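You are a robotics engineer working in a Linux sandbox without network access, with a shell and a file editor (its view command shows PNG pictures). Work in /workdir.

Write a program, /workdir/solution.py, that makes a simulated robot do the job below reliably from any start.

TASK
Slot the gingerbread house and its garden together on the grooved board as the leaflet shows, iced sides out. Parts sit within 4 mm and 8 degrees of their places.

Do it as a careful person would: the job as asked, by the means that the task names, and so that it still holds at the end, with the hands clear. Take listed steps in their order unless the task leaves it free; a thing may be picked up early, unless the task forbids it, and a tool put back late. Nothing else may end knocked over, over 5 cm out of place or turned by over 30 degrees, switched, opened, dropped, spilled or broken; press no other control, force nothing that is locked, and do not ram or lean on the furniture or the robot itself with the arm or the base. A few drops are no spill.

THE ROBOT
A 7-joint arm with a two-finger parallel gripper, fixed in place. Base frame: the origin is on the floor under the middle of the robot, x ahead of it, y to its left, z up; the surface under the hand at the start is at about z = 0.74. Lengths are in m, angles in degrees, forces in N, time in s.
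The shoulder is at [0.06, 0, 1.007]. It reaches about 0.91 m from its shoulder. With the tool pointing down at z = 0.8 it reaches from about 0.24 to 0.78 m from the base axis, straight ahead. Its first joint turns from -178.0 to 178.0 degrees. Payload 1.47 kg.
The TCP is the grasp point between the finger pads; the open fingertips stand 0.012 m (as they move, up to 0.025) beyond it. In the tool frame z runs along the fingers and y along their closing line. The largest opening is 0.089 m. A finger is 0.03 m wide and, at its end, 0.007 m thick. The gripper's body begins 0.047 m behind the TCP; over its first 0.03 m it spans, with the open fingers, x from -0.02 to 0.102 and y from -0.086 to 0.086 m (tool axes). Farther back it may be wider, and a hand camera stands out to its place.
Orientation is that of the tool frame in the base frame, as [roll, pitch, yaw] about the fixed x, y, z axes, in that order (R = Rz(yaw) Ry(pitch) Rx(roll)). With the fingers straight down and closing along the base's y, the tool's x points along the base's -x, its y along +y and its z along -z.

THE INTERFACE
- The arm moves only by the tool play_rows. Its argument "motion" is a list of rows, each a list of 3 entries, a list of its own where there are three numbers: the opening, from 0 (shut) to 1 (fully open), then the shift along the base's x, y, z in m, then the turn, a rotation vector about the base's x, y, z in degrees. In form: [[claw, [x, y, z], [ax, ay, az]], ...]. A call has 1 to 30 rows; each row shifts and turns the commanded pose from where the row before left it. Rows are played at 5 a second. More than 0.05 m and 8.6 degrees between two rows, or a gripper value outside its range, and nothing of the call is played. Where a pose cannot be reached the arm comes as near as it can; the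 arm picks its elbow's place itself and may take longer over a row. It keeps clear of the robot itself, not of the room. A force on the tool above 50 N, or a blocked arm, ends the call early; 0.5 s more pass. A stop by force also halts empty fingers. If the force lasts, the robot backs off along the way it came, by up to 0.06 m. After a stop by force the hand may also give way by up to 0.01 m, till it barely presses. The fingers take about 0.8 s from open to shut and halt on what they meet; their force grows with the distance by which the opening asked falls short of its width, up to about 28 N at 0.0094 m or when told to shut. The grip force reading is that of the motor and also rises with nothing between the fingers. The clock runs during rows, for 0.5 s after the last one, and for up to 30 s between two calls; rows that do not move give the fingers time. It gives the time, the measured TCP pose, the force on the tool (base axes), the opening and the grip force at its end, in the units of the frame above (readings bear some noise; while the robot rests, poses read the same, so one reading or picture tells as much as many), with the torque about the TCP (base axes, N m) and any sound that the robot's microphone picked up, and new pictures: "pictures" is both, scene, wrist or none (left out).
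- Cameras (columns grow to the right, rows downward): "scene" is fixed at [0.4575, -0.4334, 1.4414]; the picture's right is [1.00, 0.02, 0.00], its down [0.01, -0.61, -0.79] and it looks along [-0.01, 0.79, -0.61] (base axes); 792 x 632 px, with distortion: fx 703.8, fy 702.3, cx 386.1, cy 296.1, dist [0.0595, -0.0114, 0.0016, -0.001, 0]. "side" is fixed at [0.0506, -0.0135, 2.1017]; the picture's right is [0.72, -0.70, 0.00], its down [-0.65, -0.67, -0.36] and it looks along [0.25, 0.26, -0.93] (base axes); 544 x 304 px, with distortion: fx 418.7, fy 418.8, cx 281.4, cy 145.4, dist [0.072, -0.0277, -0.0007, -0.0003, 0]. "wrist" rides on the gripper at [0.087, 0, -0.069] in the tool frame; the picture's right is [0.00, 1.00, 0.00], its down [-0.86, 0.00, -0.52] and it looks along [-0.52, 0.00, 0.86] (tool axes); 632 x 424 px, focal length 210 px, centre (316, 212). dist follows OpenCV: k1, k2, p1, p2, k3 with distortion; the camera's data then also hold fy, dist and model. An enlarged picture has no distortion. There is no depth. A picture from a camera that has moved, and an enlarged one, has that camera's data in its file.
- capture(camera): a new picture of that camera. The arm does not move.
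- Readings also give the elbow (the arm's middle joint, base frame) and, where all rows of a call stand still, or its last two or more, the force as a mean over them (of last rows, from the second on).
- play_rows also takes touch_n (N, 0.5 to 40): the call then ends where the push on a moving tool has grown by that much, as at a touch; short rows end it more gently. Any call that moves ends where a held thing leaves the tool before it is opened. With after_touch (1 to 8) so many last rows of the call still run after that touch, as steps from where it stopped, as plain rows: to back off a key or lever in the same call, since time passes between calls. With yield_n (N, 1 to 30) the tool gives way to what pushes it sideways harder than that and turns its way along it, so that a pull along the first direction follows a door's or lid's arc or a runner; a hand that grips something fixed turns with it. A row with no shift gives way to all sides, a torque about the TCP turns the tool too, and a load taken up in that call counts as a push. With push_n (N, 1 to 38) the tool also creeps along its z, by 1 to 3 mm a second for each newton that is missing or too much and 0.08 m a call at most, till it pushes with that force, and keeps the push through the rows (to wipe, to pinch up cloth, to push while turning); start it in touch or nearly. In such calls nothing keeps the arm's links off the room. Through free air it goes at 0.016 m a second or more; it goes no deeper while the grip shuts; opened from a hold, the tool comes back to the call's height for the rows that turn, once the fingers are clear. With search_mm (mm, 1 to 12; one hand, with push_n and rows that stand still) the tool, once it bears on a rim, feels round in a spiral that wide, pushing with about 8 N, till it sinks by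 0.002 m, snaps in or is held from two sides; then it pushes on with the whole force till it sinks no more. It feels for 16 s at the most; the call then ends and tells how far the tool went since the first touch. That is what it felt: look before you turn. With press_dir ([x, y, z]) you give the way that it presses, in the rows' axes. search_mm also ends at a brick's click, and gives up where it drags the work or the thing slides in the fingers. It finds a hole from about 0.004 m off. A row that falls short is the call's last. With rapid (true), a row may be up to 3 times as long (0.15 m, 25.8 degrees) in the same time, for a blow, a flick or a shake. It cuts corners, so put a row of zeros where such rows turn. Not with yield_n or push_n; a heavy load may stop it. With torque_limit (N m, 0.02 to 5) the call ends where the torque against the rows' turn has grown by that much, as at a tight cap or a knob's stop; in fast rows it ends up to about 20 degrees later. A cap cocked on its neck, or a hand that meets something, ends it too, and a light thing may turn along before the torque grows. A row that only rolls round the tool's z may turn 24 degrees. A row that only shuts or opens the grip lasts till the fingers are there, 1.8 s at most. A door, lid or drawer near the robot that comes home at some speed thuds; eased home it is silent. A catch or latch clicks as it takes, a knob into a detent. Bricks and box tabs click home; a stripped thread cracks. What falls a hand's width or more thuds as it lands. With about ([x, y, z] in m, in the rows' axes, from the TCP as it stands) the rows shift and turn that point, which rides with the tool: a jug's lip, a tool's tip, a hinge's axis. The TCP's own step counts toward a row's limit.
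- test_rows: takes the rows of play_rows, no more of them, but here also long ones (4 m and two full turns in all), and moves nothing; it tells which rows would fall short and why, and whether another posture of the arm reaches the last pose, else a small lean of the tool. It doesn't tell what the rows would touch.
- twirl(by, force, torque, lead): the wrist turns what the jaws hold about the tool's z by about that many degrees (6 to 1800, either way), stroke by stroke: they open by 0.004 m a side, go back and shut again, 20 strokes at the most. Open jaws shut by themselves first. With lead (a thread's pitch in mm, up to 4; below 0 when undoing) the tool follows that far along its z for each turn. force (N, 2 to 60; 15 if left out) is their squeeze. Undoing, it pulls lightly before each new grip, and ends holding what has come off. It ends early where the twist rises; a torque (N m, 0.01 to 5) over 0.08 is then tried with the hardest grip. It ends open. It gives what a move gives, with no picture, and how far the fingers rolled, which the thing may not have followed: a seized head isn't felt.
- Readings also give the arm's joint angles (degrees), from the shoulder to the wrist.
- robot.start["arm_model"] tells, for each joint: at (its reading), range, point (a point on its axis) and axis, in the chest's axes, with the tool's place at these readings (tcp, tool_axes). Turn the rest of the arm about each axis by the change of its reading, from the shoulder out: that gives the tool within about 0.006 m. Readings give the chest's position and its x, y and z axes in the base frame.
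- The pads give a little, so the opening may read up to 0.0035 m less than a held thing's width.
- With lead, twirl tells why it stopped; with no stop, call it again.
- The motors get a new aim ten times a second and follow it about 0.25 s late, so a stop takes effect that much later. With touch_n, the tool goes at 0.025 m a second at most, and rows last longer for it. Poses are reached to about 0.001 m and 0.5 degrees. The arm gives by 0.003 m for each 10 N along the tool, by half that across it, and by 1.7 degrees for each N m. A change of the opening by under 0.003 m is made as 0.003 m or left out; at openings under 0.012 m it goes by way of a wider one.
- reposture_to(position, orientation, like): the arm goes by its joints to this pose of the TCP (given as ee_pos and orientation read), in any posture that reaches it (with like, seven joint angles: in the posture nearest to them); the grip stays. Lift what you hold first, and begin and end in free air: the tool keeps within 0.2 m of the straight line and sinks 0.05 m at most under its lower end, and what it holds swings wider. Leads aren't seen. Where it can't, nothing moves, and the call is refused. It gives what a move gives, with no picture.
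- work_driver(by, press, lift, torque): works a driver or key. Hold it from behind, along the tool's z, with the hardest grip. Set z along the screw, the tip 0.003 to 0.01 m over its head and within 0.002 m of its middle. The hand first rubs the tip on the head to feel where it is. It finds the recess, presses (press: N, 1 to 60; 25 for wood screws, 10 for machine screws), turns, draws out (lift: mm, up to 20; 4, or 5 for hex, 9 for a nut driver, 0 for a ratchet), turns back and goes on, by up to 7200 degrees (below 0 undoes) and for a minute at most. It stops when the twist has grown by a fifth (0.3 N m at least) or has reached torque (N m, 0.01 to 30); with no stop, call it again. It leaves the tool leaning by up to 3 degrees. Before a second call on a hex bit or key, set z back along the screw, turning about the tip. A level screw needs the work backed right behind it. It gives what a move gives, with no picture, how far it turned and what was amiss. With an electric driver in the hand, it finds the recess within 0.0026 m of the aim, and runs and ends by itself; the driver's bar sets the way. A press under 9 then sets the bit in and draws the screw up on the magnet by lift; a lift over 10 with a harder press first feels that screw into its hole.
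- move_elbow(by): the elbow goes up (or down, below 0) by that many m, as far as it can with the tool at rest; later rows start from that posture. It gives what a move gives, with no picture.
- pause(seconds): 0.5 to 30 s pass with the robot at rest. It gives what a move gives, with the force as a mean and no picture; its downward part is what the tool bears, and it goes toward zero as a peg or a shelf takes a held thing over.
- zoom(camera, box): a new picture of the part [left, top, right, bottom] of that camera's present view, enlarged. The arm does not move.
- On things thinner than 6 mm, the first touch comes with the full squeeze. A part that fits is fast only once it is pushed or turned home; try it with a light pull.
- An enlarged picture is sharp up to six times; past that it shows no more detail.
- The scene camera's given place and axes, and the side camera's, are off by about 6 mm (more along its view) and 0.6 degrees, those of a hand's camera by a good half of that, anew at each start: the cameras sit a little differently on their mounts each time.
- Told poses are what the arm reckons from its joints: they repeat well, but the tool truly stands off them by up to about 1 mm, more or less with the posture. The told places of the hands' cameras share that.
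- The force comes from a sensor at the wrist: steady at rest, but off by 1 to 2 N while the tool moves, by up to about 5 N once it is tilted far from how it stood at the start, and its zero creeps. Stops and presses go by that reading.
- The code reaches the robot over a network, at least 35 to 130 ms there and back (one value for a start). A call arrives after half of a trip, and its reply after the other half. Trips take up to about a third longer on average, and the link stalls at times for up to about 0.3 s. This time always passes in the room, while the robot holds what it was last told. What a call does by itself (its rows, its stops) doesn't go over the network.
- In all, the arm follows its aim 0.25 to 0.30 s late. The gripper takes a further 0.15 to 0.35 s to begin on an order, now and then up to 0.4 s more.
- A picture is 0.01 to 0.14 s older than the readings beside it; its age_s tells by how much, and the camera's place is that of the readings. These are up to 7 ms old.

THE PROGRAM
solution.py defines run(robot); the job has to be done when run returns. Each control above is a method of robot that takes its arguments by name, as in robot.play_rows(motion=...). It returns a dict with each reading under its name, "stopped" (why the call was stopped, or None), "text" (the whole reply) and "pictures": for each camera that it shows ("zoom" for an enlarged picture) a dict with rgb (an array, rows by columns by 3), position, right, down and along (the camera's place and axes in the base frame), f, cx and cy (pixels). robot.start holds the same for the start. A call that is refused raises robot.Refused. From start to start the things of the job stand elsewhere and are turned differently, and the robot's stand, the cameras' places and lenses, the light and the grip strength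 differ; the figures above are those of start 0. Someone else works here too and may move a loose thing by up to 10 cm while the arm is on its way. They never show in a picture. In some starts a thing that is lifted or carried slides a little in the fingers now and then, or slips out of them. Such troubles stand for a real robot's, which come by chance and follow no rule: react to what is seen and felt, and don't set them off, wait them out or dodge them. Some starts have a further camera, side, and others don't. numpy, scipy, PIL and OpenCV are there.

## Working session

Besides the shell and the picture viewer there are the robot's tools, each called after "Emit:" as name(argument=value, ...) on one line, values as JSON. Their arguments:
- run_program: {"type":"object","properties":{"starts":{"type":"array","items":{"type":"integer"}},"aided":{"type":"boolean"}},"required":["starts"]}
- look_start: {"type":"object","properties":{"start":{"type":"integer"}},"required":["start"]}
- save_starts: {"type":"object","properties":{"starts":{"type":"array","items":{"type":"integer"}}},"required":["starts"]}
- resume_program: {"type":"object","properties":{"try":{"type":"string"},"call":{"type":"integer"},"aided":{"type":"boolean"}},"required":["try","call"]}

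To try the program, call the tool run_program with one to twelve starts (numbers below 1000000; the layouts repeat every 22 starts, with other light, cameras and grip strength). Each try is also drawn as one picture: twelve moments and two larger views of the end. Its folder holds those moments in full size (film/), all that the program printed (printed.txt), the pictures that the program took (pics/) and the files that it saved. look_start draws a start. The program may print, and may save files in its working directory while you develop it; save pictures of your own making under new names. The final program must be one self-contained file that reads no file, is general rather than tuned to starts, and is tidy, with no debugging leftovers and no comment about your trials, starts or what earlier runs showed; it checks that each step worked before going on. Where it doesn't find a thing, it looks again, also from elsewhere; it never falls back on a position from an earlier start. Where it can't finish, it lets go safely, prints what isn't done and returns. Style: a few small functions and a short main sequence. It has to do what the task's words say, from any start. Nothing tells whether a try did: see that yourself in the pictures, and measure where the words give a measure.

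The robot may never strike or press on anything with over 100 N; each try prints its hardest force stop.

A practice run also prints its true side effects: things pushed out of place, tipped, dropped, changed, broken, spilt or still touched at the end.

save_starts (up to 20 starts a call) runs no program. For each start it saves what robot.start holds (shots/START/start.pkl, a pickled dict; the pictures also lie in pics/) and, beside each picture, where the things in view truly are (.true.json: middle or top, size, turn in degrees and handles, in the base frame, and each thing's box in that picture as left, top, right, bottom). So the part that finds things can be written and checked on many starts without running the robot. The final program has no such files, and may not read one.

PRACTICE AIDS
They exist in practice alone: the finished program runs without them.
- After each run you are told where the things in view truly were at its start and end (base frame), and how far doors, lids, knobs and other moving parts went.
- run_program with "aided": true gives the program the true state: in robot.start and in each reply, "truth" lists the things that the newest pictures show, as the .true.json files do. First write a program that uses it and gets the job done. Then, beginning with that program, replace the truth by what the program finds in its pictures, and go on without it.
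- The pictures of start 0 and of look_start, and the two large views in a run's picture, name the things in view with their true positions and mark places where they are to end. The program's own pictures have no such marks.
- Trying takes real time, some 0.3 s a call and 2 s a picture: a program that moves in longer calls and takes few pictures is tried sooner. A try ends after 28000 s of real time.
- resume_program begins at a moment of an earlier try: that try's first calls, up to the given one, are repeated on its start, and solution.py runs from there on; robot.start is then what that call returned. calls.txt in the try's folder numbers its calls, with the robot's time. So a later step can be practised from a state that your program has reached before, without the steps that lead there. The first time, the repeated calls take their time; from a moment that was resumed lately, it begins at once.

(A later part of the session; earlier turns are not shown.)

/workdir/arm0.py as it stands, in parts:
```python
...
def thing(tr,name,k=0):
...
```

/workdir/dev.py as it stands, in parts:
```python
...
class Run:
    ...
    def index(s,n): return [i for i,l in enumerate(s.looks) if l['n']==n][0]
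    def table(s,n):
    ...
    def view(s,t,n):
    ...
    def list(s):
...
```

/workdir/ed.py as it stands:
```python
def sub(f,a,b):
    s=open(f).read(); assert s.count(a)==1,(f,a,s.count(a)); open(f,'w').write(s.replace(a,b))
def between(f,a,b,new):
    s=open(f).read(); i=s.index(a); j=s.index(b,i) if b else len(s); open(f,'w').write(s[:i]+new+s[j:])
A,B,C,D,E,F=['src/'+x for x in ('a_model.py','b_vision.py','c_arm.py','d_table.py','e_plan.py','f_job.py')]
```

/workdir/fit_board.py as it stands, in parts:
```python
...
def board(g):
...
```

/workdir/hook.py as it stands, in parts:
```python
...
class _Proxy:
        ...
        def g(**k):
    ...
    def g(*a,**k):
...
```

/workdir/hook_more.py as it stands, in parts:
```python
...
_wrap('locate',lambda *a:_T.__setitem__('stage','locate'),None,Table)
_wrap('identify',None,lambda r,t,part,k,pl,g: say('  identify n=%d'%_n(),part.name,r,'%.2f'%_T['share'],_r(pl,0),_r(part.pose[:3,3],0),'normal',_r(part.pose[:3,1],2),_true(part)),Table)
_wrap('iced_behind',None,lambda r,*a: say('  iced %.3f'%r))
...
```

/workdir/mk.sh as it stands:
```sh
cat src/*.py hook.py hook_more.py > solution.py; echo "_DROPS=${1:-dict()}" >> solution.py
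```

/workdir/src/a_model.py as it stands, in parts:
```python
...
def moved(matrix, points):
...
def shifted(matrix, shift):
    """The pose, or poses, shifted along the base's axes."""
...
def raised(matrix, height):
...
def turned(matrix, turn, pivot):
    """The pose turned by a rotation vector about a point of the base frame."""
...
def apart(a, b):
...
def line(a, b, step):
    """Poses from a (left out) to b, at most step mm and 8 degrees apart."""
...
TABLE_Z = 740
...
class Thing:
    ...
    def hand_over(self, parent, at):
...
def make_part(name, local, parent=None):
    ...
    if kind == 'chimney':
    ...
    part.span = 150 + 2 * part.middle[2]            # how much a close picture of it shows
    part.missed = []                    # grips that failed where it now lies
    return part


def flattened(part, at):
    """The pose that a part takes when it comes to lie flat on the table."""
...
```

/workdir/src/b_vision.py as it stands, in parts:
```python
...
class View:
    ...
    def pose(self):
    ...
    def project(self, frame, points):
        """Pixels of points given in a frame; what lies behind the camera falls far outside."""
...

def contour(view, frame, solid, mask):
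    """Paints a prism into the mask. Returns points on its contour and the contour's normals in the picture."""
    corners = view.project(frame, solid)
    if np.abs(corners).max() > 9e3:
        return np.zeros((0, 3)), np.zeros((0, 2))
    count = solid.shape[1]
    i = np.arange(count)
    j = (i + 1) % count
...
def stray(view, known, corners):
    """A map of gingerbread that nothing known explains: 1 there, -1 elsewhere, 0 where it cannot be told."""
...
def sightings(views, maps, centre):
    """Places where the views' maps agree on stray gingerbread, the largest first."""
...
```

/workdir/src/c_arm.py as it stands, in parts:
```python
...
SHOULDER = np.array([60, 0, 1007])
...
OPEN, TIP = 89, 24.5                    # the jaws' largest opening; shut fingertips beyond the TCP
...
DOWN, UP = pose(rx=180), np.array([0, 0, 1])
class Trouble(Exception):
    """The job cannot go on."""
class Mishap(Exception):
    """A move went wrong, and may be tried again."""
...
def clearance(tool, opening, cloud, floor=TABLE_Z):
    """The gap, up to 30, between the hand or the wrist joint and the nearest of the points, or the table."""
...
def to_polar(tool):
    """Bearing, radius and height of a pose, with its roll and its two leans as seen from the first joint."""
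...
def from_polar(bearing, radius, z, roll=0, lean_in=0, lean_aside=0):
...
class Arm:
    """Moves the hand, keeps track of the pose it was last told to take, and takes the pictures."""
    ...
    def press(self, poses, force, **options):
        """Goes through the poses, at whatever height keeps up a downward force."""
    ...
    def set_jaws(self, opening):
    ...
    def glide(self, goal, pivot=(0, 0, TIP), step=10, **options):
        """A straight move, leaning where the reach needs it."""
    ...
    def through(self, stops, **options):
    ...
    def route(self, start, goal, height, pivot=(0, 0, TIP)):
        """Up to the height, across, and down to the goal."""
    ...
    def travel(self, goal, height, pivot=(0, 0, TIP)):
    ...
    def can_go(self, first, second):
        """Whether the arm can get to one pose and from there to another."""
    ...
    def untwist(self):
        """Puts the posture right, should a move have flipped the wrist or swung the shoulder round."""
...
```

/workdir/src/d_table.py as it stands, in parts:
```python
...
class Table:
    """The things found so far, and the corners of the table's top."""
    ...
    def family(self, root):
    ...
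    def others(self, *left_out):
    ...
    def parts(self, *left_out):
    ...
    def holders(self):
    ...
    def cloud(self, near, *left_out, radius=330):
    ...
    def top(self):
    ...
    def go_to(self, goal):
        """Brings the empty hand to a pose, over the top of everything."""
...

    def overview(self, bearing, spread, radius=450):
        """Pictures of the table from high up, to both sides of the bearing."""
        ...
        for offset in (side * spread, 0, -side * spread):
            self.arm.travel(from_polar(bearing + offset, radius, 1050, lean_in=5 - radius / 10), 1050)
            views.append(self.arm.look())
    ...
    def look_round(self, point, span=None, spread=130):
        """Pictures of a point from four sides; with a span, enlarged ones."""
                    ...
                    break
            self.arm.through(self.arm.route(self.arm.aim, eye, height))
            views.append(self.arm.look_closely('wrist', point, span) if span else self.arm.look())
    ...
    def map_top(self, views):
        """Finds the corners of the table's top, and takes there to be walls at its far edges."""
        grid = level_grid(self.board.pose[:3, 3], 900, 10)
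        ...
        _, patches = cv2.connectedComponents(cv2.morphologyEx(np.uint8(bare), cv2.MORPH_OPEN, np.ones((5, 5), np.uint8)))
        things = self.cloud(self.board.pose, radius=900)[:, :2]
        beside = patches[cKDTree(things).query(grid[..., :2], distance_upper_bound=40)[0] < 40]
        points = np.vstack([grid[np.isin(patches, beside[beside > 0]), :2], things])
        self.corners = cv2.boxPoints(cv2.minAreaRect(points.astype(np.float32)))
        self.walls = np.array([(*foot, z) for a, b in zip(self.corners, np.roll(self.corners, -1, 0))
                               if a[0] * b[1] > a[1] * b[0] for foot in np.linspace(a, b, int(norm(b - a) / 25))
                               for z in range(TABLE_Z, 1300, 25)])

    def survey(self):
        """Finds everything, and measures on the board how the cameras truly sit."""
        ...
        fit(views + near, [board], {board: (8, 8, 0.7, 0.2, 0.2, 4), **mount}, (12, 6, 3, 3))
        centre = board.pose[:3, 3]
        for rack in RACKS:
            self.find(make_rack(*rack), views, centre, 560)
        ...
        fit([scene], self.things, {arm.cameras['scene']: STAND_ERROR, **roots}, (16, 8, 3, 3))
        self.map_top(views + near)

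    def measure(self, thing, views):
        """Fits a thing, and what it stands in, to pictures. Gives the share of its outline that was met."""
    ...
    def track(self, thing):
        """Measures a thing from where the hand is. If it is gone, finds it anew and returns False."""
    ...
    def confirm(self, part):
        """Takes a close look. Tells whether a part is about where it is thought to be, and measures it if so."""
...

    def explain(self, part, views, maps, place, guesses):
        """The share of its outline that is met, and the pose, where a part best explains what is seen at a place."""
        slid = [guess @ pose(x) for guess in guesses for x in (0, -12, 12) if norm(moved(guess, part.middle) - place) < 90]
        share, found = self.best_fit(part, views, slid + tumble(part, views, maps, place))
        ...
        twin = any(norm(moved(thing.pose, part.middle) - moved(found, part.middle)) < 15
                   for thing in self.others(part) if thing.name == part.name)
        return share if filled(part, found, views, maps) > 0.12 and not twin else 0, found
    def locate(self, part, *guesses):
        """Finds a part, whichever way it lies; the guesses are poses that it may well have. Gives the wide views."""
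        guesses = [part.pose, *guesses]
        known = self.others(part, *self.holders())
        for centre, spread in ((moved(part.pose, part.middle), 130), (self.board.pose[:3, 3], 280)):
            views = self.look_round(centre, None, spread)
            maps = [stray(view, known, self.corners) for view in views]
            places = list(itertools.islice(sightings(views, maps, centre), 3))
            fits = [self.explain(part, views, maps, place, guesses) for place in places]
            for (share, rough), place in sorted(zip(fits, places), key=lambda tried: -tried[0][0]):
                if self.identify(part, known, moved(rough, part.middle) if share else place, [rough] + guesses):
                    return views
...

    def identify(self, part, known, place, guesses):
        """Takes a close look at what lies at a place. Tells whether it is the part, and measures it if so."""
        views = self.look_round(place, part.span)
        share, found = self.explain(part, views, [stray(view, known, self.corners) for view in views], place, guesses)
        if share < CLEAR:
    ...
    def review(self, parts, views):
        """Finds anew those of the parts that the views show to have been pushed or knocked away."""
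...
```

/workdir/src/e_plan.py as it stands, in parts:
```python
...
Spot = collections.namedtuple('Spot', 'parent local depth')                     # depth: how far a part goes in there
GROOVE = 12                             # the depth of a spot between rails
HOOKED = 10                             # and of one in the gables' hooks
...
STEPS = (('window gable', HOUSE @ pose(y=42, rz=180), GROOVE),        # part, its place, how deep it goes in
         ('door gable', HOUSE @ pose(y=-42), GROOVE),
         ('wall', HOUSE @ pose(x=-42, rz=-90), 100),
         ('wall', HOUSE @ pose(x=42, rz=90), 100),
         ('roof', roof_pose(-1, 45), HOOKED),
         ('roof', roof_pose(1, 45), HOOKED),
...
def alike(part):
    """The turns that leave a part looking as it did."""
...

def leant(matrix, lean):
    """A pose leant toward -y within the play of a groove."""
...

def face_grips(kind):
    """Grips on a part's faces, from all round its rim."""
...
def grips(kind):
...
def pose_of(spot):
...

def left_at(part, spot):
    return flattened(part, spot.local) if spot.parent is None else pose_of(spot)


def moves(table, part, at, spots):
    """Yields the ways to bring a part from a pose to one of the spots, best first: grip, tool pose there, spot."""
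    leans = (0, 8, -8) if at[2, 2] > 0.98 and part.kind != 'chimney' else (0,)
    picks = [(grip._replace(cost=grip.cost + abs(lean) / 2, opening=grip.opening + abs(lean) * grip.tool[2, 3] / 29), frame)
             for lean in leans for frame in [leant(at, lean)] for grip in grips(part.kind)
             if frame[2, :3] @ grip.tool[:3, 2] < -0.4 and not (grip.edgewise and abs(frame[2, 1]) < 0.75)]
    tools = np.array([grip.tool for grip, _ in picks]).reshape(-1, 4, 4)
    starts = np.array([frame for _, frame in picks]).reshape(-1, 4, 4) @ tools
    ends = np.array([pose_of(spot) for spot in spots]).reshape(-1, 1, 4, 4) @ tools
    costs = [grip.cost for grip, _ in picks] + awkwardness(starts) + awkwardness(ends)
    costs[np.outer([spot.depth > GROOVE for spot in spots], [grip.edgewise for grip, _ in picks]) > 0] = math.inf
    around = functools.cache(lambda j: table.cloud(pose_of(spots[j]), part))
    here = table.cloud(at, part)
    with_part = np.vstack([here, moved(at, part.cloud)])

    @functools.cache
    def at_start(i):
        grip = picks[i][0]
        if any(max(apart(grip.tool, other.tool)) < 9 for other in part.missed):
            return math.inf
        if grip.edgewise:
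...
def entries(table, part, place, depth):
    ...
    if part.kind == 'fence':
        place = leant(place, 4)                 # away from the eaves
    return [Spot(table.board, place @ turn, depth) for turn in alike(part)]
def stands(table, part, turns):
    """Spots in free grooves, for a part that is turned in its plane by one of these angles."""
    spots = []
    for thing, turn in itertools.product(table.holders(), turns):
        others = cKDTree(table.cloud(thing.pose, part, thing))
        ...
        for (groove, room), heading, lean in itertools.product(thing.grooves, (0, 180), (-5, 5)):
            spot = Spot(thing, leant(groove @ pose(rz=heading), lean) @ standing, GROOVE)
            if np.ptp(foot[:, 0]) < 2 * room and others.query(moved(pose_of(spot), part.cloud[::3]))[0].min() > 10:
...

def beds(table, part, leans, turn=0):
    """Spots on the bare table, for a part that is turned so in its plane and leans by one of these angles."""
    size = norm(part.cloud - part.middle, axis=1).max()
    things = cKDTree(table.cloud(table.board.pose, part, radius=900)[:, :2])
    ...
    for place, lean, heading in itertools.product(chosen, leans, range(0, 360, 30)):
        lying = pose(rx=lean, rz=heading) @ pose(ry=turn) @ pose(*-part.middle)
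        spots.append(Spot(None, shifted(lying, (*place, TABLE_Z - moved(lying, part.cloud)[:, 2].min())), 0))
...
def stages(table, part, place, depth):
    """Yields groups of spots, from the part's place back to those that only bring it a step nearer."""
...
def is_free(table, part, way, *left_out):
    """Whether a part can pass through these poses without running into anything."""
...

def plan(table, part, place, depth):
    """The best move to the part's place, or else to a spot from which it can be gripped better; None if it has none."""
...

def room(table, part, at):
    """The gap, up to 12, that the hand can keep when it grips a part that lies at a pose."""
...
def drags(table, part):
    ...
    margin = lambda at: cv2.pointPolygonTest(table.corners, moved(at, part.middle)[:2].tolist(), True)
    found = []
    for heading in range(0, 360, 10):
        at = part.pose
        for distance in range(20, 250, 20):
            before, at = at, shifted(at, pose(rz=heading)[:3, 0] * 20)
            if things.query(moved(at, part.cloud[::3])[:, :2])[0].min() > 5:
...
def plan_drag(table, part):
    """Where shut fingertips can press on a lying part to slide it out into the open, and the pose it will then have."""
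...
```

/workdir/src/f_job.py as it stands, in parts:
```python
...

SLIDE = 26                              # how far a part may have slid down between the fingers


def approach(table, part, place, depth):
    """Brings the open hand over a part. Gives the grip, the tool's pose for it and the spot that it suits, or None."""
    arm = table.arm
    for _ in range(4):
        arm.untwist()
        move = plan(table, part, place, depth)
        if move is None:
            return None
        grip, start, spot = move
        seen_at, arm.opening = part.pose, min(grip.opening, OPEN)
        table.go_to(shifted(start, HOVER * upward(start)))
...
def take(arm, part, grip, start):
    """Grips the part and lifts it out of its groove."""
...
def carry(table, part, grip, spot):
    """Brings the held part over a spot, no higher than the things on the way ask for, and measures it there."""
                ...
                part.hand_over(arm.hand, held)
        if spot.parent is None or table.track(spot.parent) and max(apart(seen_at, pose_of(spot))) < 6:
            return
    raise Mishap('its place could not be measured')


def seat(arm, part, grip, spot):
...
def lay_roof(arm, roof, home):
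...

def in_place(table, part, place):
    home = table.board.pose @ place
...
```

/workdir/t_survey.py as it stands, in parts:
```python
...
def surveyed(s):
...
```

View /workdir/pics/v.png

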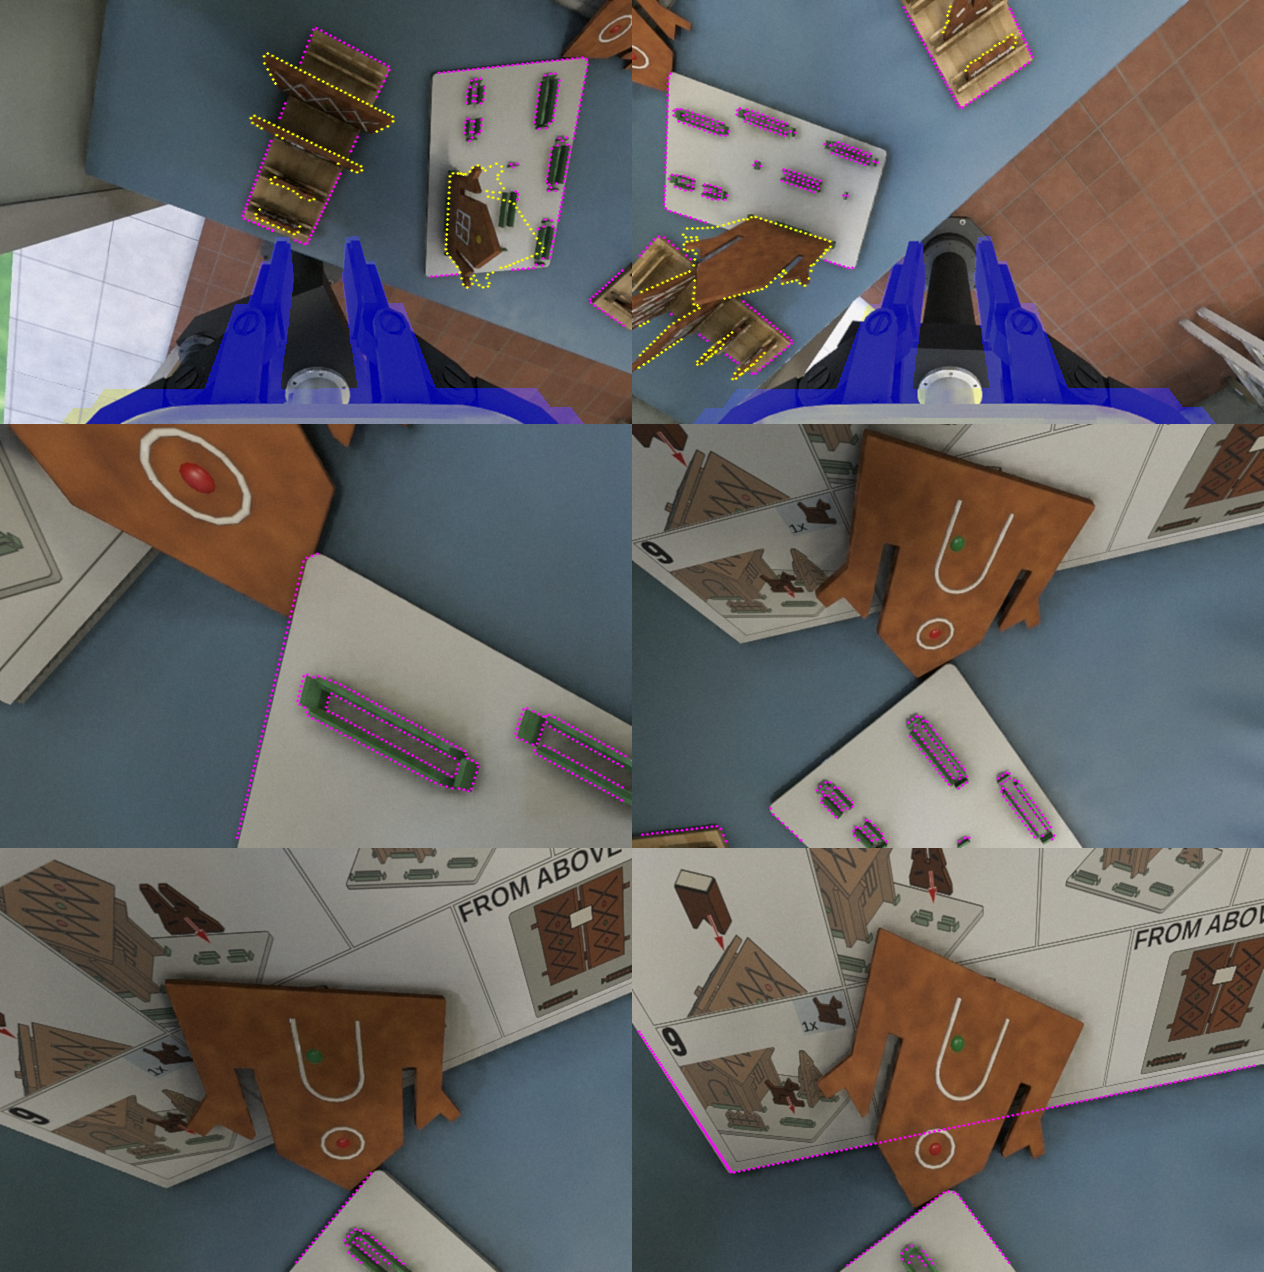

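```bash
cd /workdir && python3 - <<'E'
from ed import *
# --- prisms partly behind the lens
sub(B,'''def contour(view, frame, solid, mask):
    """Paints a prism into the mask. Returns points on its contour and the contour's normals in the picture."""
    corners = view.project(frame, solid)
    if np.abs(corners).max() > 9e3:
        return np.zeros((0, 3)), np.zeros((0, 2))
    count = solid.shape[1]
''','''def in_front(view, frame, solid):
    """The part of a prism that lies in front of the lens."""
    depths = moved(inv(view.pose) @ frame, solid)[..., 2].min(0) - 25
    kept = []
    for i, depth in enumerate(depths):
        if (depth > 0) != (depths[i - 1] > 0):
            kept.append(solid[:, i] + (solid[:, i - 1] - solid[:, i]) * depth / (depth - depths[i - 1]))
        if depth > 0:
            kept.append(solid[:, i])
    return np.reshape(kept, (-1, 2, 3)).swapaxes(0, 1)


def contour(view, frame, solid, mask):
    """Paints a prism into the mask. Returns points on its contour and the contour's normals in the picture."""
    solid = in_front(view, frame, solid)
    corners, count = view.project(frame, solid), solid.shape[1]
    if not count or np.abs(corners).max() > 5e4:
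        return np.zeros((0, 3)), np.zeros((0, 2))
''')
# --- walls
sub(D,'''    def overview(self, bearing, spread, radius=450):''','''    def off_walls(self, tool):
        """The pose, swung about the robot toward the board as far as it takes to keep off the walls."""
        turn = math.copysign(3, to_polar(self.board.pose)[0] - to_polar(tool)[0])
        for _ in range(30):
            if clearance(tool, self.arm.opening, self.walls) > 29:
                break
            tool = turned(tool, turn * UP, SHOULDER)
        return tool

    def overview(self, bearing, spread, radius=450):''')
sub(D,'''self.arm.travel(from_polar(bearing + offset, radius, 1050, lean_in=5 - radius / 10), 1050)''','''self.arm.travel(self.off_walls(from_polar(bearing + offset, radius, 1050, lean_in=5 - radius / 10)), 1050)''')
sub(D,'''self.arm.through(self.arm.route(self.arm.aim, eye, height))''','''self.arm.through(self.arm.route(self.arm.aim, self.off_walls(eye), height))''')
sub(D,'''        self.walls = np.array([(*foot, z) for a, b in zip(self.corners, np.roll(self.corners, -1, 0))
                               if a[0] * b[1] > a[1] * b[0] for foot in np.linspace(a, b, int(norm(b - a) / 25))
                               for z in range(TABLE_Z, 1300, 25)])
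''','''        self.walls = np.array([(*a + (b - a) * along / norm(b - a), z)
                               for a, b in zip(self.corners, np.roll(self.corners, -1, 0)) if a[0] * b[1] > a[1] * b[0]
                               for along in np.arange(-300, norm(b - a) + 300, 25) for z in range(TABLE_Z, 1300, 25)])
''')
sub(D,'''and takes there to be walls at its far edges."""''','''and takes there to be walls along its far edges."""''')
sub(D,'''        centre = board.pose[:3, 3]
        for rack''','''        self.map_top(views + near)
        centre = board.pose[:3, 3]
        for rack''')
# --- the leaflet hides nothing
sub(D,'''        known = self.others(part, *self.holders())
        for centre''','''        leaflet = [thing for thing in self.things if thing.name == 'leaflet']    # its pictures are brown too
        for centre''')
sub(D,'''            maps = [stray(view, known, self.corners) for view in views]
            places = list(itertools.islice(sightings(views, maps, centre), 3))
            fits = [self.explain(part, views, maps, place, guesses) for place in places]
''','''            maps = [stray(view, self.parts(part) + leaflet, self.corners) for view in views]
            places = list(itertools.islice(sightings(views, maps, centre), 3))
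            fits = [self.explain(part, views, place, guesses) for place in places]
''')
sub(D,"if self.identify(part, known, moved(","if self.identify(part, moved(")
sub(D,"def identify(self, part, known, place, guesses):","def identify(self, part, place, guesses):")
sub(D,"self.explain(part, views, [stray(view, known, self.corners) for view in views], place, guesses)","self.explain(part, views, place, guesses)")
sub(D,'''    def explain(self, part, views, maps, place, guesses):
        """The share of its outline that is met, and the pose, where a part best explains what is seen at a place."""
''','''    def explain(self, part, views, place, guesses):
        """The share of its outline that is met, and the pose, where a part best explains what is seen at a place."""
        maps = [stray(view, self.parts(part), self.corners) for view in views]
''')
sub('hook.py' if 'lambda r,t,part,k,pl,g' in open('hook.py').read() else 'hook_more.py','lambda r,t,part,k,pl,g','lambda r,t,part,pl,g')
E
cat > t_v.py <<'E'
from dev import *
r=Run('037_start49'); t,p=r.table(131); g={x.name:x for x in t.things}; w=g['window gable']
V=[r.view(t,n) for n in (125,127,129,131)]
t0=time.time(); s,f=t.explain(w,V,np.array([660,429,794.]),[w.pose]); print(s,moved(f,w.middle),time.time()-t0)
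V=[r.view(t,n) for n in (117,119,121,123)]
s,f=t.explain(w,V,np.array([660,429,794.]),[w.pose]); print(s,moved(f,w.middle))
r=Run('037_start30')
for l in r.looks:
    if l['stage']=='carry' and l['n']>200:
        t,p=r.table(l['n']); v=r.view(t,l['n'])
        print(l['n'],[round(float(t.measure(h,[v])),2) for h in t.holders()],end='; ')
E
python3 t_v.py; python3 t_survey.py 0 3 7 8 10
```

```text
0.9448160535117057 [639.68697223 416.35904654 781.23300204] 6.736684322357178
0.7142857142857143 [657.39661784 420.43461035 798.47304172]
212 [0.86, 0.82, 0.61]; 272 [0.76, 0.4, 0.64]; 273 [0.76, 0.4, 0.64]; 275 [0.74, 0.67, 0.87]; 277 [0.53, 0.82, 0.82]; 279 [0.76, 0.4, 0.8]; 281 [0.78, 0.4, 0.63]; 282 [0.7, 0.4, 0.62]; 284 [0.71, 0.67, 0.84]; 286 [0.6, 0.82, 0.79]; 288 [0.76, 0.4, 0.81]; 290 [0.78, 0.4, 0.68]; 291 [0.78, 0.4, 0.67]; 293 [0.7, 0.65, 0.87]; 295 [0.61, 0.83, 0.82]; 297 [0.71, 0.4, 0.74]; 299 [0.78, 0.4, 0.61]; 300 [0.78, 0.4, 0.54]; 302 [0.71, 0.65, 0.86]; 304 [0.59, 0.82, 0.83]; 306 [0.75, 0.4, 0.87]; 0 boar  0.7  -0.2 wind  0.6  -0.4 door  1.1  -0.2 leaf  3.4  -0.1 chim  0.9   0.8 [1475. 1125.] 45.5 5083 7.3s
3 boar  0.5  -0.2 wind  0.9   0.1 door  0.4  -0.1 leaf  2.3   0.0 chim  1.1   0.3 [1174. 1499.] 1.9 7130 7.3s
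7 boar  0.4   0.4 wind  0.9  -0.3 door  0.3   0.5 leaf  2.4   0.3 chim  0.7  -0.7 [1150. 1500.] 0.2 5152 7.4s
8 boar  0.9   0.1 wind  0.5   0.7 door  1.3  -0.3 leaf  1.7  -0.1 chim  1.4  -0.1 [1474. 1175.] 88.3 7084 7.3s
10 boar  1.3  -0.1 wind  1.6   0.2 door  0.4  -0.5 leaf  4.0  -0.4 chim  1.3   0.4 [1574. 1224.] 47.0 5359 7.2s
```

```bash
cd /workdir && python3 - <<'E'
from ed import *
sub(D,"things = self.cloud(self.board.pose, radius=900)[:, :2]\n        beside","things = np.vstack([moved(thing.pose, thing.cloud)[:, :2] for thing in self.things])\n        beside")
E
cat > t_v.py <<'E'
from t_survey import *
_m=Table.map_top
def m(t,v):
    _m(t,v); print('   ',t.corners.round().tolist())
Table.map_top=m
for s in (0,3,5,7,8,10): print(s); surveyed(s)
E
python3 t_v.py;  python3 lg.py 037_start51 | cut -c1-420 | head -14
```

```text
0
    [[-159.0, 606.0], [696.0, -249.0], [1181.0, 236.0], [326.0, 1091.0]]
    [[-159.0, 606.0], [696.0, -249.0], [1181.0, 236.0], [326.0, 1091.0]]
3
    [[261.0, -664.0], [951.0, -664.0], [951.0, 536.0], [261.0, 536.0]]
    [[261.0, -664.0], [951.0, -664.0], [951.0, 536.0], [261.0, 536.0]]
5
    [[-91.0, 531.0], [764.0, -324.0], [1254.0, 166.0], [399.0, 1021.0]]
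    [[-91.0, 531.0], [764.0, -324.0], [1254.0, 166.0], [399.0, 1021.0]]
7
    [[317.0, -470.0], [997.0, -470.0], [997.0, 740.0], [317.0, 740.0]]
    [[317.0, -470.0], [997.0, -470.0], [997.0, 740.0], [317.0, 740.0]]
8
    [[259.0, -820.0], [949.0, -820.0], [949.0, 380.0], [259.0, 380.0]]
    [[259.0, 390.0], [259.0, -820.0], [949.0, -820.0], [949.0, 390.0]]
10
    [[-128.0, 638.0], [732.0, -222.0], [1222.0, 268.0], [362.0, 1128.0]]
    [[-128.0, 638.0], [732.0, -222.0], [1227.0, 273.0], [367.0, 1133.0]]
037_start51 5 parts
== door gable #36 
  plan F20 > board 20 depth 12 | held #42 w 5.6/7 | m #45 0.94 [-0.3 -0.3 -6.6] yaw 0 tilt 0 | touch x6 last pressed [-0.4 -1.1 9.3 -0.3 0.1 -0.0] | in place True
== roof #128 
  plan F0 > board 14 depth 10 | held #137 w 6.0/7 | LET FALL at [458 52 937] | iced 0.484 | 
  id #158 roof True 0.99 [536 -23 758] [505 -52 761] normal [-0.16 0.11 -0.98] [0.3 0.7 0.3] yaw -0 tilt 92 | review #158 7 
  plan E41 > rack 55 depth 12 | reach #164 True [1.2 0.3 1.5] | held #166 w 80.3/85 | m #169 0.92 [3 -1.4 0.7] yaw -5 tilt 89 | touch #172 [5.2 -0.5 -0.3 0.1 0.1 0.1] | no touch #175 [-2 2.6 -0.3 -0.1 0 -0.0] | m #185 0.29 [-0.3 8.9 0.8] yaw 0 tilt 90 | iced -0.171 | 
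  id #201 roof True 0.99 [754 -188 816] [753 -146 817] normal [0.97 0.03 -0.22] [-0 0.2 -0.4] yaw -180 tilt 90 | review #201 1 | in place False [409.4 12.7 -41.8 61.3 106.4 -11.2] | no plan | iced -0.172 | 
  id #218 roof True 0.86 [755 -188 816] [756 -231 817] normal [0.97 0.04 -0.22] [0 0.3 0.3] yaw 0 tilt 90 | review #218 1 | no plan | iced 0.171 | 
  id #237 roof True 0.86 [754 -189 816] [753 -146 817] normal [0.97 0.03 -0.22] [-0 0.2 -0.4] yaw -180 tilt 90 | review #237 1 | no plan | iced 0.170 | 
  id #254 roof True 0.87 [754 -188 816] [753 -146 817] normal [0.97 0.03 -0.22] [0 0.2 -0.5] yaw 180 tilt 90 | review #254 1 | no plan | iced 0.170 | 
  id #271 roof True 0.87 [755 -188 816] [753 -146 817] normal [0.97 0.03 -0.22] [-0 0.3 -0.4] yaw -180 tilt 90 | review #271 1 | no plan | iced -0.172 | 
  id #288 roof True 0.87 [754 -188 816] [753 -146 817] normal [0.97 0.03 -0.22] [-0 0.3 -0.7] yaw -180 tilt 90 | review #288 1 | no plan | iced -0.174 | 
  id #305 roof True 0.88 [755 -188 816] [753 -146 817] normal [0.97 0.04 -0.23] [-0.1 0.5 -0.4] yaw -180 tilt 90 | review #305 1 | no plan | iced -0.169 | 
```

```bash
cd /workdir && python3 - <<'E'
from ed import *
sub(D,"for thing in self.others(part) if thing.name == part.name)","for thing in self.parts(part) if thing.kind == part.kind)")
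# --- tipping
between(E,"def leant(matrix, lean):","def face_grips",'''def lean_of(at):
    return math.degrees(math.asin(np.clip(at[2, 1], -1, 1)))


def tipped(part, at, lean):
    """The pose of a part that stands on an edge when it is tipped, within the play of a groove, to lean so far."""
    axis = np.cross(at[:3, 1], UP) / norm(at[:2, 1])
    foot = min(moved(at, part.cloud * (1, 0, 1)), key=lambda point: point[2])
    leaning = turned(at, (lean - lean_of(at)) * axis, foot + 6.5 * np.cross(axis, at[:3, 1]))
    return raised(leaning, (abs(lean) - abs(lean_of(at))) / 16)


''')
between(E,"def left_at(part, spot):","    tools = np.array([grip.tool for grip, _ in picks])",'''def left_at(part, spot):
    """The pose that a part takes when it is let go at a spot; a tall one tips as far as a rack lets it."""
    at = pose_of(spot)
    if spot.parent is None:
        return flattened(part, at)
    tall = spot.parent.name == 'rack' and moved(at, part.middle)[2] > TABLE_Z + 50
    return tipped(part, at, np.clip(2.4 * lean_of(at), -12, 12)) if tall else at


def ways_to_take(part, at):
    """Yields grips from above, each with the pose into which the shutting fingers bring the part."""
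    standing = abs(lean_of(at)) < 16 and part.kind != 'chimney'
    for frame in [at] + [tipped(part, at, lean) for lean in (-8, 0, 8) if standing and abs(lean - lean_of(at)) > 3]:
        effort = abs(lean_of(frame) - lean_of(at)) / 2
        for grip in grips(part.kind):
            if frame[2, :3] @ grip.tool[:3, 2] < -0.4 and not (grip.edgewise and abs(frame[2, 1]) < 0.75):
                opening = min(OPEN, grip.opening + 2 * norm((frame - at) @ grip.tool[:, 3]))
                yield grip._replace(cost=grip.cost + effort, opening=opening), frame


def moves(table, part, at, spots):
    """Yields the ways to bring a part from a pose to one of the spots, best first: grip, tool pose there, spot."""
    picks = list(ways_to_take(part, at))
''')
sub(E,"place = leant(place, 4)                 # away from the eaves","place = tipped(part, place, 4)          # away from the eaves")
sub(E,"Spot(thing, leant(groove @ pose(rz=heading), lean) @ standing, GROOVE)","Spot(thing, tipped(part, groove @ pose(rz=heading) @ standing, lean), GROOVE)")
# --- free places
between(E,"def beds(table, part, leans, turn=0):","    size = norm(",'''def free_places(table, part):
    """Places on the bare table that have room for a part, the handiest first."""
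''')
between(E,"    spots = []\n    for place, lean, heading in","        lying = pose(",'''    return chosen


def beds(table, part, leans, turn=0):
    """Spots on the bare table, for a part that is turned so in its plane and leans by one of these angles."""
    spots = []
    for place, lean, heading in itertools.product(free_places(table, part), leans, range(0, 360, 30)):
''')
between(E,"def plan(table, part, place, depth):","def room(",'''def plan(table, part, place, depth, away_from=None):
    """The best move to the part's place, or else to a spot from which it can be gripped better; None if it has none.

    With away_from, the move only clears the part off the board and away from that point."""
    if not is_free(table, part, line(part.pose, raised(part.pose, 150), 4), *table.holders()):
        return None
    nearer = []
    for spots in stages(table, part, place, depth):
        if away_from is not None:
            spots = [spot for spot in spots if spot.parent is not table.board
                     and norm(moved(pose_of(spot), part.middle) - away_from) > 130]
        tried = []
        for grip, start, spot in itertools.islice(moves(table, part, part.pose, spots), 300):
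            if sum(spot is other for other in tried) >= (1 if any(nearer) else 6):
                continue
            tried.append(spot)
            onward = (next(moves(table, part, left_at(part, spot), group), None) for group in nearer)
            if (not any(nearer) or any(onward)) and table.arm.can_go(start, pose_of(spot) @ grip.tool):
                return grip, start, spot
        nearer.append(spots)
    return None


''')
# --- drags that got nowhere
sub(E,'''    found = []
    for heading in range(0, 360, 10):
        at = part.pose
''','''    stuck = [(end - start)[:3, 3] for start, end in part.dragged
             if norm(moved(start - part.pose, part.middle)) < 10]
    found = []
    for heading in range(0, 360, 10):
        at, direction = part.pose, pose(rz=heading)[:3, 0]
        if any(direction @ shift > 0.8 * norm(shift) for shift in stuck):
            continue
''')
sub(E,"shifted(at, pose(rz=heading)[:3, 0] * 20)","shifted(at, 20 * direction)")
sub(A,"    part.missed = []                    # grips that failed where it now lies\n","    part.missed = []                    # grips that failed where it now lies\n    part.dragged = []                   # from where to where it was meant to be slid\n")
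# --- job
sub(F,'''def approach(table, part, place, depth):''','''def approach(table, job, away_from):''')
sub(F,'''    arm = table.arm
    for _ in range(4):
        arm.untwist()
        move = plan(table, part, place, depth)
''','''    arm, part = table.arm, job.part
    for _ in range(4):
        arm.untwist()
        move = plan(table, *job, away_from)
''')
sub(F,"seen_at, arm.opening = part.pose, min(grip.opening, OPEN)","seen_at, arm.opening = part.pose, grip.opening")
sub(F,'''    for _ in range(4):
        seen_at = pose_of(spot)
''','''    for looks_left in (3, 2, 1, 0):
        seen_at = pose_of(spot)
''')
sub(F,'''        if spot.parent is None or table.track(spot.parent) and max(apart(seen_at, pose_of(spot))) < 6:
            return
    raise Mishap('its place could not be measured')
''','''        if not (spot.parent and looks_left) or table.track(spot.parent) and max(apart(seen_at, pose_of(spot))) < 6:
            return
''')
sub(F,"SLIDE = 26 ","Job = collections.namedtuple('Job', 'part place depth')\nSLIDE = 26 ")
between(F,"def in_place(table, part, place):",None,'''def in_place(table, job):
    part, home = job.part, table.board.pose @ job.place
    return part in table.things and part.parent is not table.arm.hand and any(
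        norm(moved(home - part.pose, part.middle)) < 3.5 and apart(home @ turn, part.pose)[1] < 6
        for turn in alike(part))


def drag(table, part):
    """Slides a part that lies where it cannot be gripped out into the open, under the fingertips."""
    arm = table.arm
    start, end = plan_drag(table, part)
    part.dragged.append((part.pose, end))
    arm.opening = 10
    table.go_to(raised(start, 30))
    if not arm.glide(raised(start, -18), step=2, touch_n=3, settle=0):
        arm.press(line(arm.aim, shifted(arm.aim, moved(end - part.pose, part.middle) * (1.1, 1.1, 0)), 3), 4)
        part.hand_over(None, end)
    arm.glide(raised(arm.aim, 55))


def shift_part(table, job, away_from=None):
    """Moves a part to its place, or a step nearer to that, and looks whether it stays. False if it has no grip."""
    arm, part = table.arm, job.part
    move = approach(table, job, away_from)
    if move is None:
        return False
    grip, start, spot = move
    origin = Spot(part.parent, part.local, max(GROOVE, job.depth * (part.parent is table.board)))
    take(arm, part, grip, start)
    for spot in spot, origin:                   # a part that does not go in is put back
        carry(table, part, grip, spot)
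        if seat(arm, part, grip, spot):
            break
    rest, arm.load = left_at(part, spot), False
    part.hand_over(arm.hand, pose_of(spot))
    if part.kind == 'roof' and spot.depth == HOOKED:
        rest = table.board.pose @ job.place
        lay_roof(arm, part, rest)
    else:
        arm.set_jaws(min(grip.opening, grip.width + 12))
    part.hand_over(spot.parent, rest)
    arm.glide(raised(arm.aim, 55), step=5)
    if not table.confirm(part):
        recover(table, job)
    return True


def recover(table, job):
    """Finds a part that has gone astray, and the parts that it has knocked on its way."""
    part = job.part
    path = [moved(part.pose, part.middle)]
    views = table.locate(part, table.board.pose @ job.place)
    path.append(moved(part.pose, part.middle))
    near = {other: other.pose for other in table.parts(part)
            if norm((path - other.pose[:3, 3])[:, :2], axis=1).min() < 200}
    table.review(near, views)
    for other, before in near.items():          # of two with one outline, the knocked one stays near where it stood
        if other.kind == part.kind and apart(before, part.pose)[0] < apart(before, other.pose)[0]:
            part.parent, part.local, other.parent, other.local = other.parent, other.local, part.parent, part.local


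def let_go(table):
    """Sets down by touch, on the bare table, whatever is still held, and lifts the open hand clear."""
    arm = table.arm
    for part in table.family(arm.hand)[1:]:
        if arm.load:
            arm.load = False
            for place in free_places(table, part)[:1]:
                over = from_polar(*to_polar(pose(*place))[:2], *to_polar(arm.aim)[2:])
                arm.through(arm.route(arm.aim, over, table.top() + 150))
            arm.glide(raised(arm.aim, TABLE_Z - arm.aim[2, 3]), step=5, touch_n=4)
        arm.set_jaws(arm.width + 14)
        part.hand_over(None, part.pose)
    arm.glide(raised(arm.aim, 60))
    arm.opening = 30


def crowd(table, part, at, jobs):
    """Those of the jobs, the last first, whose parts are out of their racks and close to a part at a pose."""
    shadow = cKDTree(moved(at, part.cloud)[:, :2])
    return [job for job in jobs[::-1] if job.part.parent in (None, table.board)
            and not (job.part.kind == part.kind and in_place(table, job))
            and shadow.query(moved(job.part.pose, job.part.cloud)[:, :2])[0].min() < 20]


def advance(table, job, later):
    """Makes one move toward getting a part to its place, if need be by clearing a later one out of its way."""
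    part = job.part
    middle = moved(part.pose, part.middle)
    for chosen in (*crowd(table, part, table.board.pose @ job.place, later), job, *crowd(table, part, part.pose, later)):
        try:
            if shift_part(table, chosen, None if chosen is job else middle):
                return
        except Mishap as mishap:
            print(f'Looking for the {chosen.part.name}: {mishap}.')
            let_go(table)
            return recover(table, chosen)
    if middle[2] < TABLE_Z + 50 and (abs(part.pose[2, 1]) > 0.5 or part.kind == 'chimney'):
        drag(table, part)
    part.missed = []
    recover(table, job)


def build(table, jobs):
    """Works on the first part that is not at its place, until a last look shows them all there."""
    tries = collections.Counter()
    while True:
        first = next((i for i, job in enumerate(jobs) if not in_place(table, job)), None)
        if first is None:
            table.review([job.part for job in jobs], table.look_round(table.board.pose[:3, 3], None, 160))
            if all(in_place(table, job) for job in jobs):
                return
            continue
        job = jobs[first]
        tries[first] += 1
        if tries[first] > 16:
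            raise Trouble(f'the {job.part.name} would not stay at its place')
        advance(table, job, jobs[first + 1:])
        if in_place(table, job):
            job.part.hand_over(table.board, table.board.pose @ job.place)


def allot(table):
    """Gives each step its part, the nearer of two that are alike first."""
    spare = sorted(table.things, key=lambda thing: to_polar(thing.pose)[1])
    return [Job(spare.pop([thing.name for thing in spare].index(name)), place, depth) for name, place, depth in STEPS]


def run(robot):
    table, jobs = Table(Arm(robot)), []
    try:
        table.survey()
        jobs = allot(table)
        build(table, jobs)
    except (Trouble, Mishap, robot.Refused) as trouble:
        left = [job.part.name for job in jobs if not in_place(table, job)] if jobs else ['all parts']
        print(f'Stopped: {trouble}. Not in place: {", ".join(left)}.')
        with contextlib.suppress(robot.Refused):
            let_go(table)
''')
E
grep -n "_build_b\|_placed_a\|shift_part" hook*.py; cat t_first.py t_chain.py t_plan.py; grep -n "^def \|^class \|    def " phys.py
```

```text
hook_more.py:5:def _build_b(t,part,place,depth):
hook_more.py:8:def _placed_a(r,t,part,place,*a): say('  in place',in_place(t,part,place),_six(inv(t.board.pose@place@pose(*part.middle))@part.pose@pose(*part.middle)))
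hook_more.py:9:_wrap('shift_part',_build_b,_placed_a)
from phys import *
import os
for seed in range(int(sys.argv[1]),252,2):
    if not os.path.exists(f'/tmp/fall{seed}.pkl'): continue
    t,w,jobs,k,s=restore(seed); part,place,depth=jobs[k]; t0=time.time()
    z=moved(part.pose,part.middle)[2]
    if z<700: out='FLOOR'
    elif in_place(t,part,place): out='there'
    else: m=plan(t,part,place,depth); out=kind(t,part,m,place) if m else 'NONE'
    print(seed,s,part.name,round(z),part.pose[2,1].round(2),out,'%.0fs'%(time.time()-t0),flush=True)
from phys import *
def do_drag(t,w,part):
    start,end=plan_drag(t,part); P0=part.pose
    T,hit=w.stroke([raised(start,30),raised(start,-18)],touch=3,speed=25)
    if hit: T,_=w.stroke([T,shifted(T,(moved(end,part.middle)-moved(P0,part.middle))*(1.1,1.1,0))],press=4,speed=40)
    w.stroke([T,raised(T,55)],speed=100); w.run(.5); w.sync()
    return 'drag%d/%d/%d'%(tilt(start),norm(moved(end-P0,part.middle)[:2]),norm(moved(part.pose-P0,part.middle)[:2]))
def chain2(seed):
    t,w,jobs,k,s=restore(seed); part,place,depth=jobs[k]; out=[]; H=[h.pose for h in t.holders()]; P={p:inv(t.board.pose)@p.pose for p,_,_ in jobs[:k]}; P2={p:p.pose for p,_,_ in jobs[k+1:]}
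    for i in range(5):
        m=plan(t,part,place,depth) if i else None
        if m: out.append(kind(t,part,m,place)); break
        try: out.append(do_drag(t,w,part))
        except Trouble: out.append('TROUBLE'); break
    else: out.append('STUCK')
    out+=['!'+p.name for p in P if max(apart(P[p],inv(t.board.pose)@p.pose))>4]+['?'+p.name for p in P2 if max(apart(P2[p],p.pose))>15]+['holder%d'%apart(h.pose,a)[0] for h,a in zip(t.holders(),H) if apart(h.pose,a)[0]>10]
    return part.name,out
if __name__=='__main__':
    for seed in map(int,sys.argv[1:]):
        t0=time.time(); print(seed,*chain2(seed),'%.0fs'%(time.time()-t0),flush=True)
from dev import *
def table_at(s,k):
    """the table of start s with the first k steps done; gives table, part, step"""
    things,corners,walls=pickle.load(open(f'/tmp/table{s}.pkl','rb'))
    arm,V,tr=survey_data(s); arm.can_go=lambda *a:True
    t=Table(arm); t.corners,t.walls=corners,walls
    t.things=[t.board]+make_rack(*RACKS[0])+make_rack(*RACKS[1])+[make_leaflet(),make_part('chimney',pose())]
    for x,(n,l) in zip(t.things,things): assert n==x.name; x.local=l
    spare=sorted(t.things,key=lambda x:to_polar(x.pose)[1])
    for i,(name,place,depth) in enumerate(STEPS):
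        part=next(x for x in spare if x.name==name); spare.remove(part)
        if i==k: return t,part,STEPS[i]
        part.parent,part.local=t.board,place
def tilt(T): return round(math.degrees(math.acos(-T[2,2].clip(-1,1))))
def chain(t,part,step):
    out=[]
    for _ in range(6):
        m=plan(t,part,*step[1:])
        if m is None:
            try: st,end=plan_drag(t,part)
            except Trouble: return out+['FAIL']
            out.append('drag%d/%d'%(tilt(st),norm((end-part.pose)[:2,3]))); part.hand_over(None,end); continue
        grip,start,spot=m
        P=pose_of(spot); final=spot.parent is t.board and norm((spot.local-step[1])[:3,3])<12 and (part.kind=='roof' and spot.depth==10 or any(apart(spot.local,step[1]@a)[1]<4.5 for a in alike(part)))
        kind='home' if final else 'bed' if spot.parent is None else spot.parent.name[0]+('up' if abs(P[2,2])>.9 else 'side')
        out.append('%s%d>%s%d'%('E' if grip.edgewise else 'F',tilt(start),kind,tilt(P@grip.tool)))
        if final: return out
        part.hand_over(spot.parent,left_at(part,spot))
        if spot.parent is not None:
            z=P[:3,1]; ax=np.cross(z,(0,0,1)); part.hand_over(spot.parent,turned(P,ax/norm(ax)*-math.degrees(math.asin(z[2])),moved(P,part.middle)*(1,1,0)+(0,0,755)))
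    return out+['LOOP']
if __name__=='__main__':
  if sys.argv[1]=='plain':
    for s in map(int,sys.argv[2:]):
        t0=time.time(); print(s,*[chain(*table_at(s,k))[0].replace('home','') for k in range(12)],'%.0fs'%(time.time()-t0),flush=True)
  else:
    rng=np.random.default_rng(int(sys.argv[1]))
    for i in range(int(sys.argv[2])):
        s=rng.integers(11); k=i%12; t,part,step=table_at(s,k); t0=time.time()
        a=part.pose[:2,3]; b=(t.board.pose@step[1])[:2,3]
        tree=cKDTree(t.cloud(t.board.pose,part,radius=900))
        for _ in range(200):
            xy=a+(b-a)*rng.random()+rng.normal(size=2)*50
            L=pose(rx=rng.choice((90,-90)),rz=rng.uniform(0,360))@pose(*-part.middle)
            if len(sys.argv)>3:
                o=np.array(OUTLINES[part.kind],np.float32); h=cv2.convexHull(o)[:,0]; com=inside(o,2).mean(0); ok=[]
                for p,q in zip(h,np.roll(h,-1,0)):
                    d=(q-p)/norm(q-p)
                    if 3<(com-p)@d<norm(q-p)-3:
                        nn=np.array([d[1],-d[0]]); nn*=np.sign(nn@(com-p)); ok.append(math.degrees(math.atan2(-nn[0],nn[1])))
                ang=rng.choice(ok); L=pose(rz=rng.uniform(0,360))@pose(ry=ang)@pose(*-part.middle)
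            for z in (740,750,759,760):
                P=shifted(L,(*xy,z-moved(L,part.cloud)[:,2].min())); w=moved(P,part.cloud)
                c=t.cloud(P,part,radius=120); c=c[c[:,2]>z+.5]
                if not len(c) or cKDTree(c[:,:2]).query(w[:,:2])[0].min()>5: break
            else: continue
            break
        part.hand_over(None,P)
        print(s,part.name,z,round(ang) if len(sys.argv)>3 else '',*chain(t,part,step),'%.0fs'%(time.time()-t0),flush=True)
4:def convex_pieces(o):
24:def quat(P): q=Rotation.from_matrix(P[:3,:3]).as_quat(); return np.r_[q[3],q[:3]]
26:class World:
27:    def __init__(s,t):
45:    def put(s,x,P,v=(0,0,0,0,0,0)):
47:    def get(s,x):
49:    def run(s,T): s.put('hand',pose(z=2000)); mujoco.mj_step(s.m,s.d,int(T*1000))
50:    def stroke(s,way,press=0,touch=0,speed=40):
61:    def sync(s):
67:def jobs_of(t): return allot(t)
68:def scenario(seed):
83:def draw(t,centre,scale=1.6,size=400):
96:def restore(seed):
98:def kind(t,part,m,place):
```

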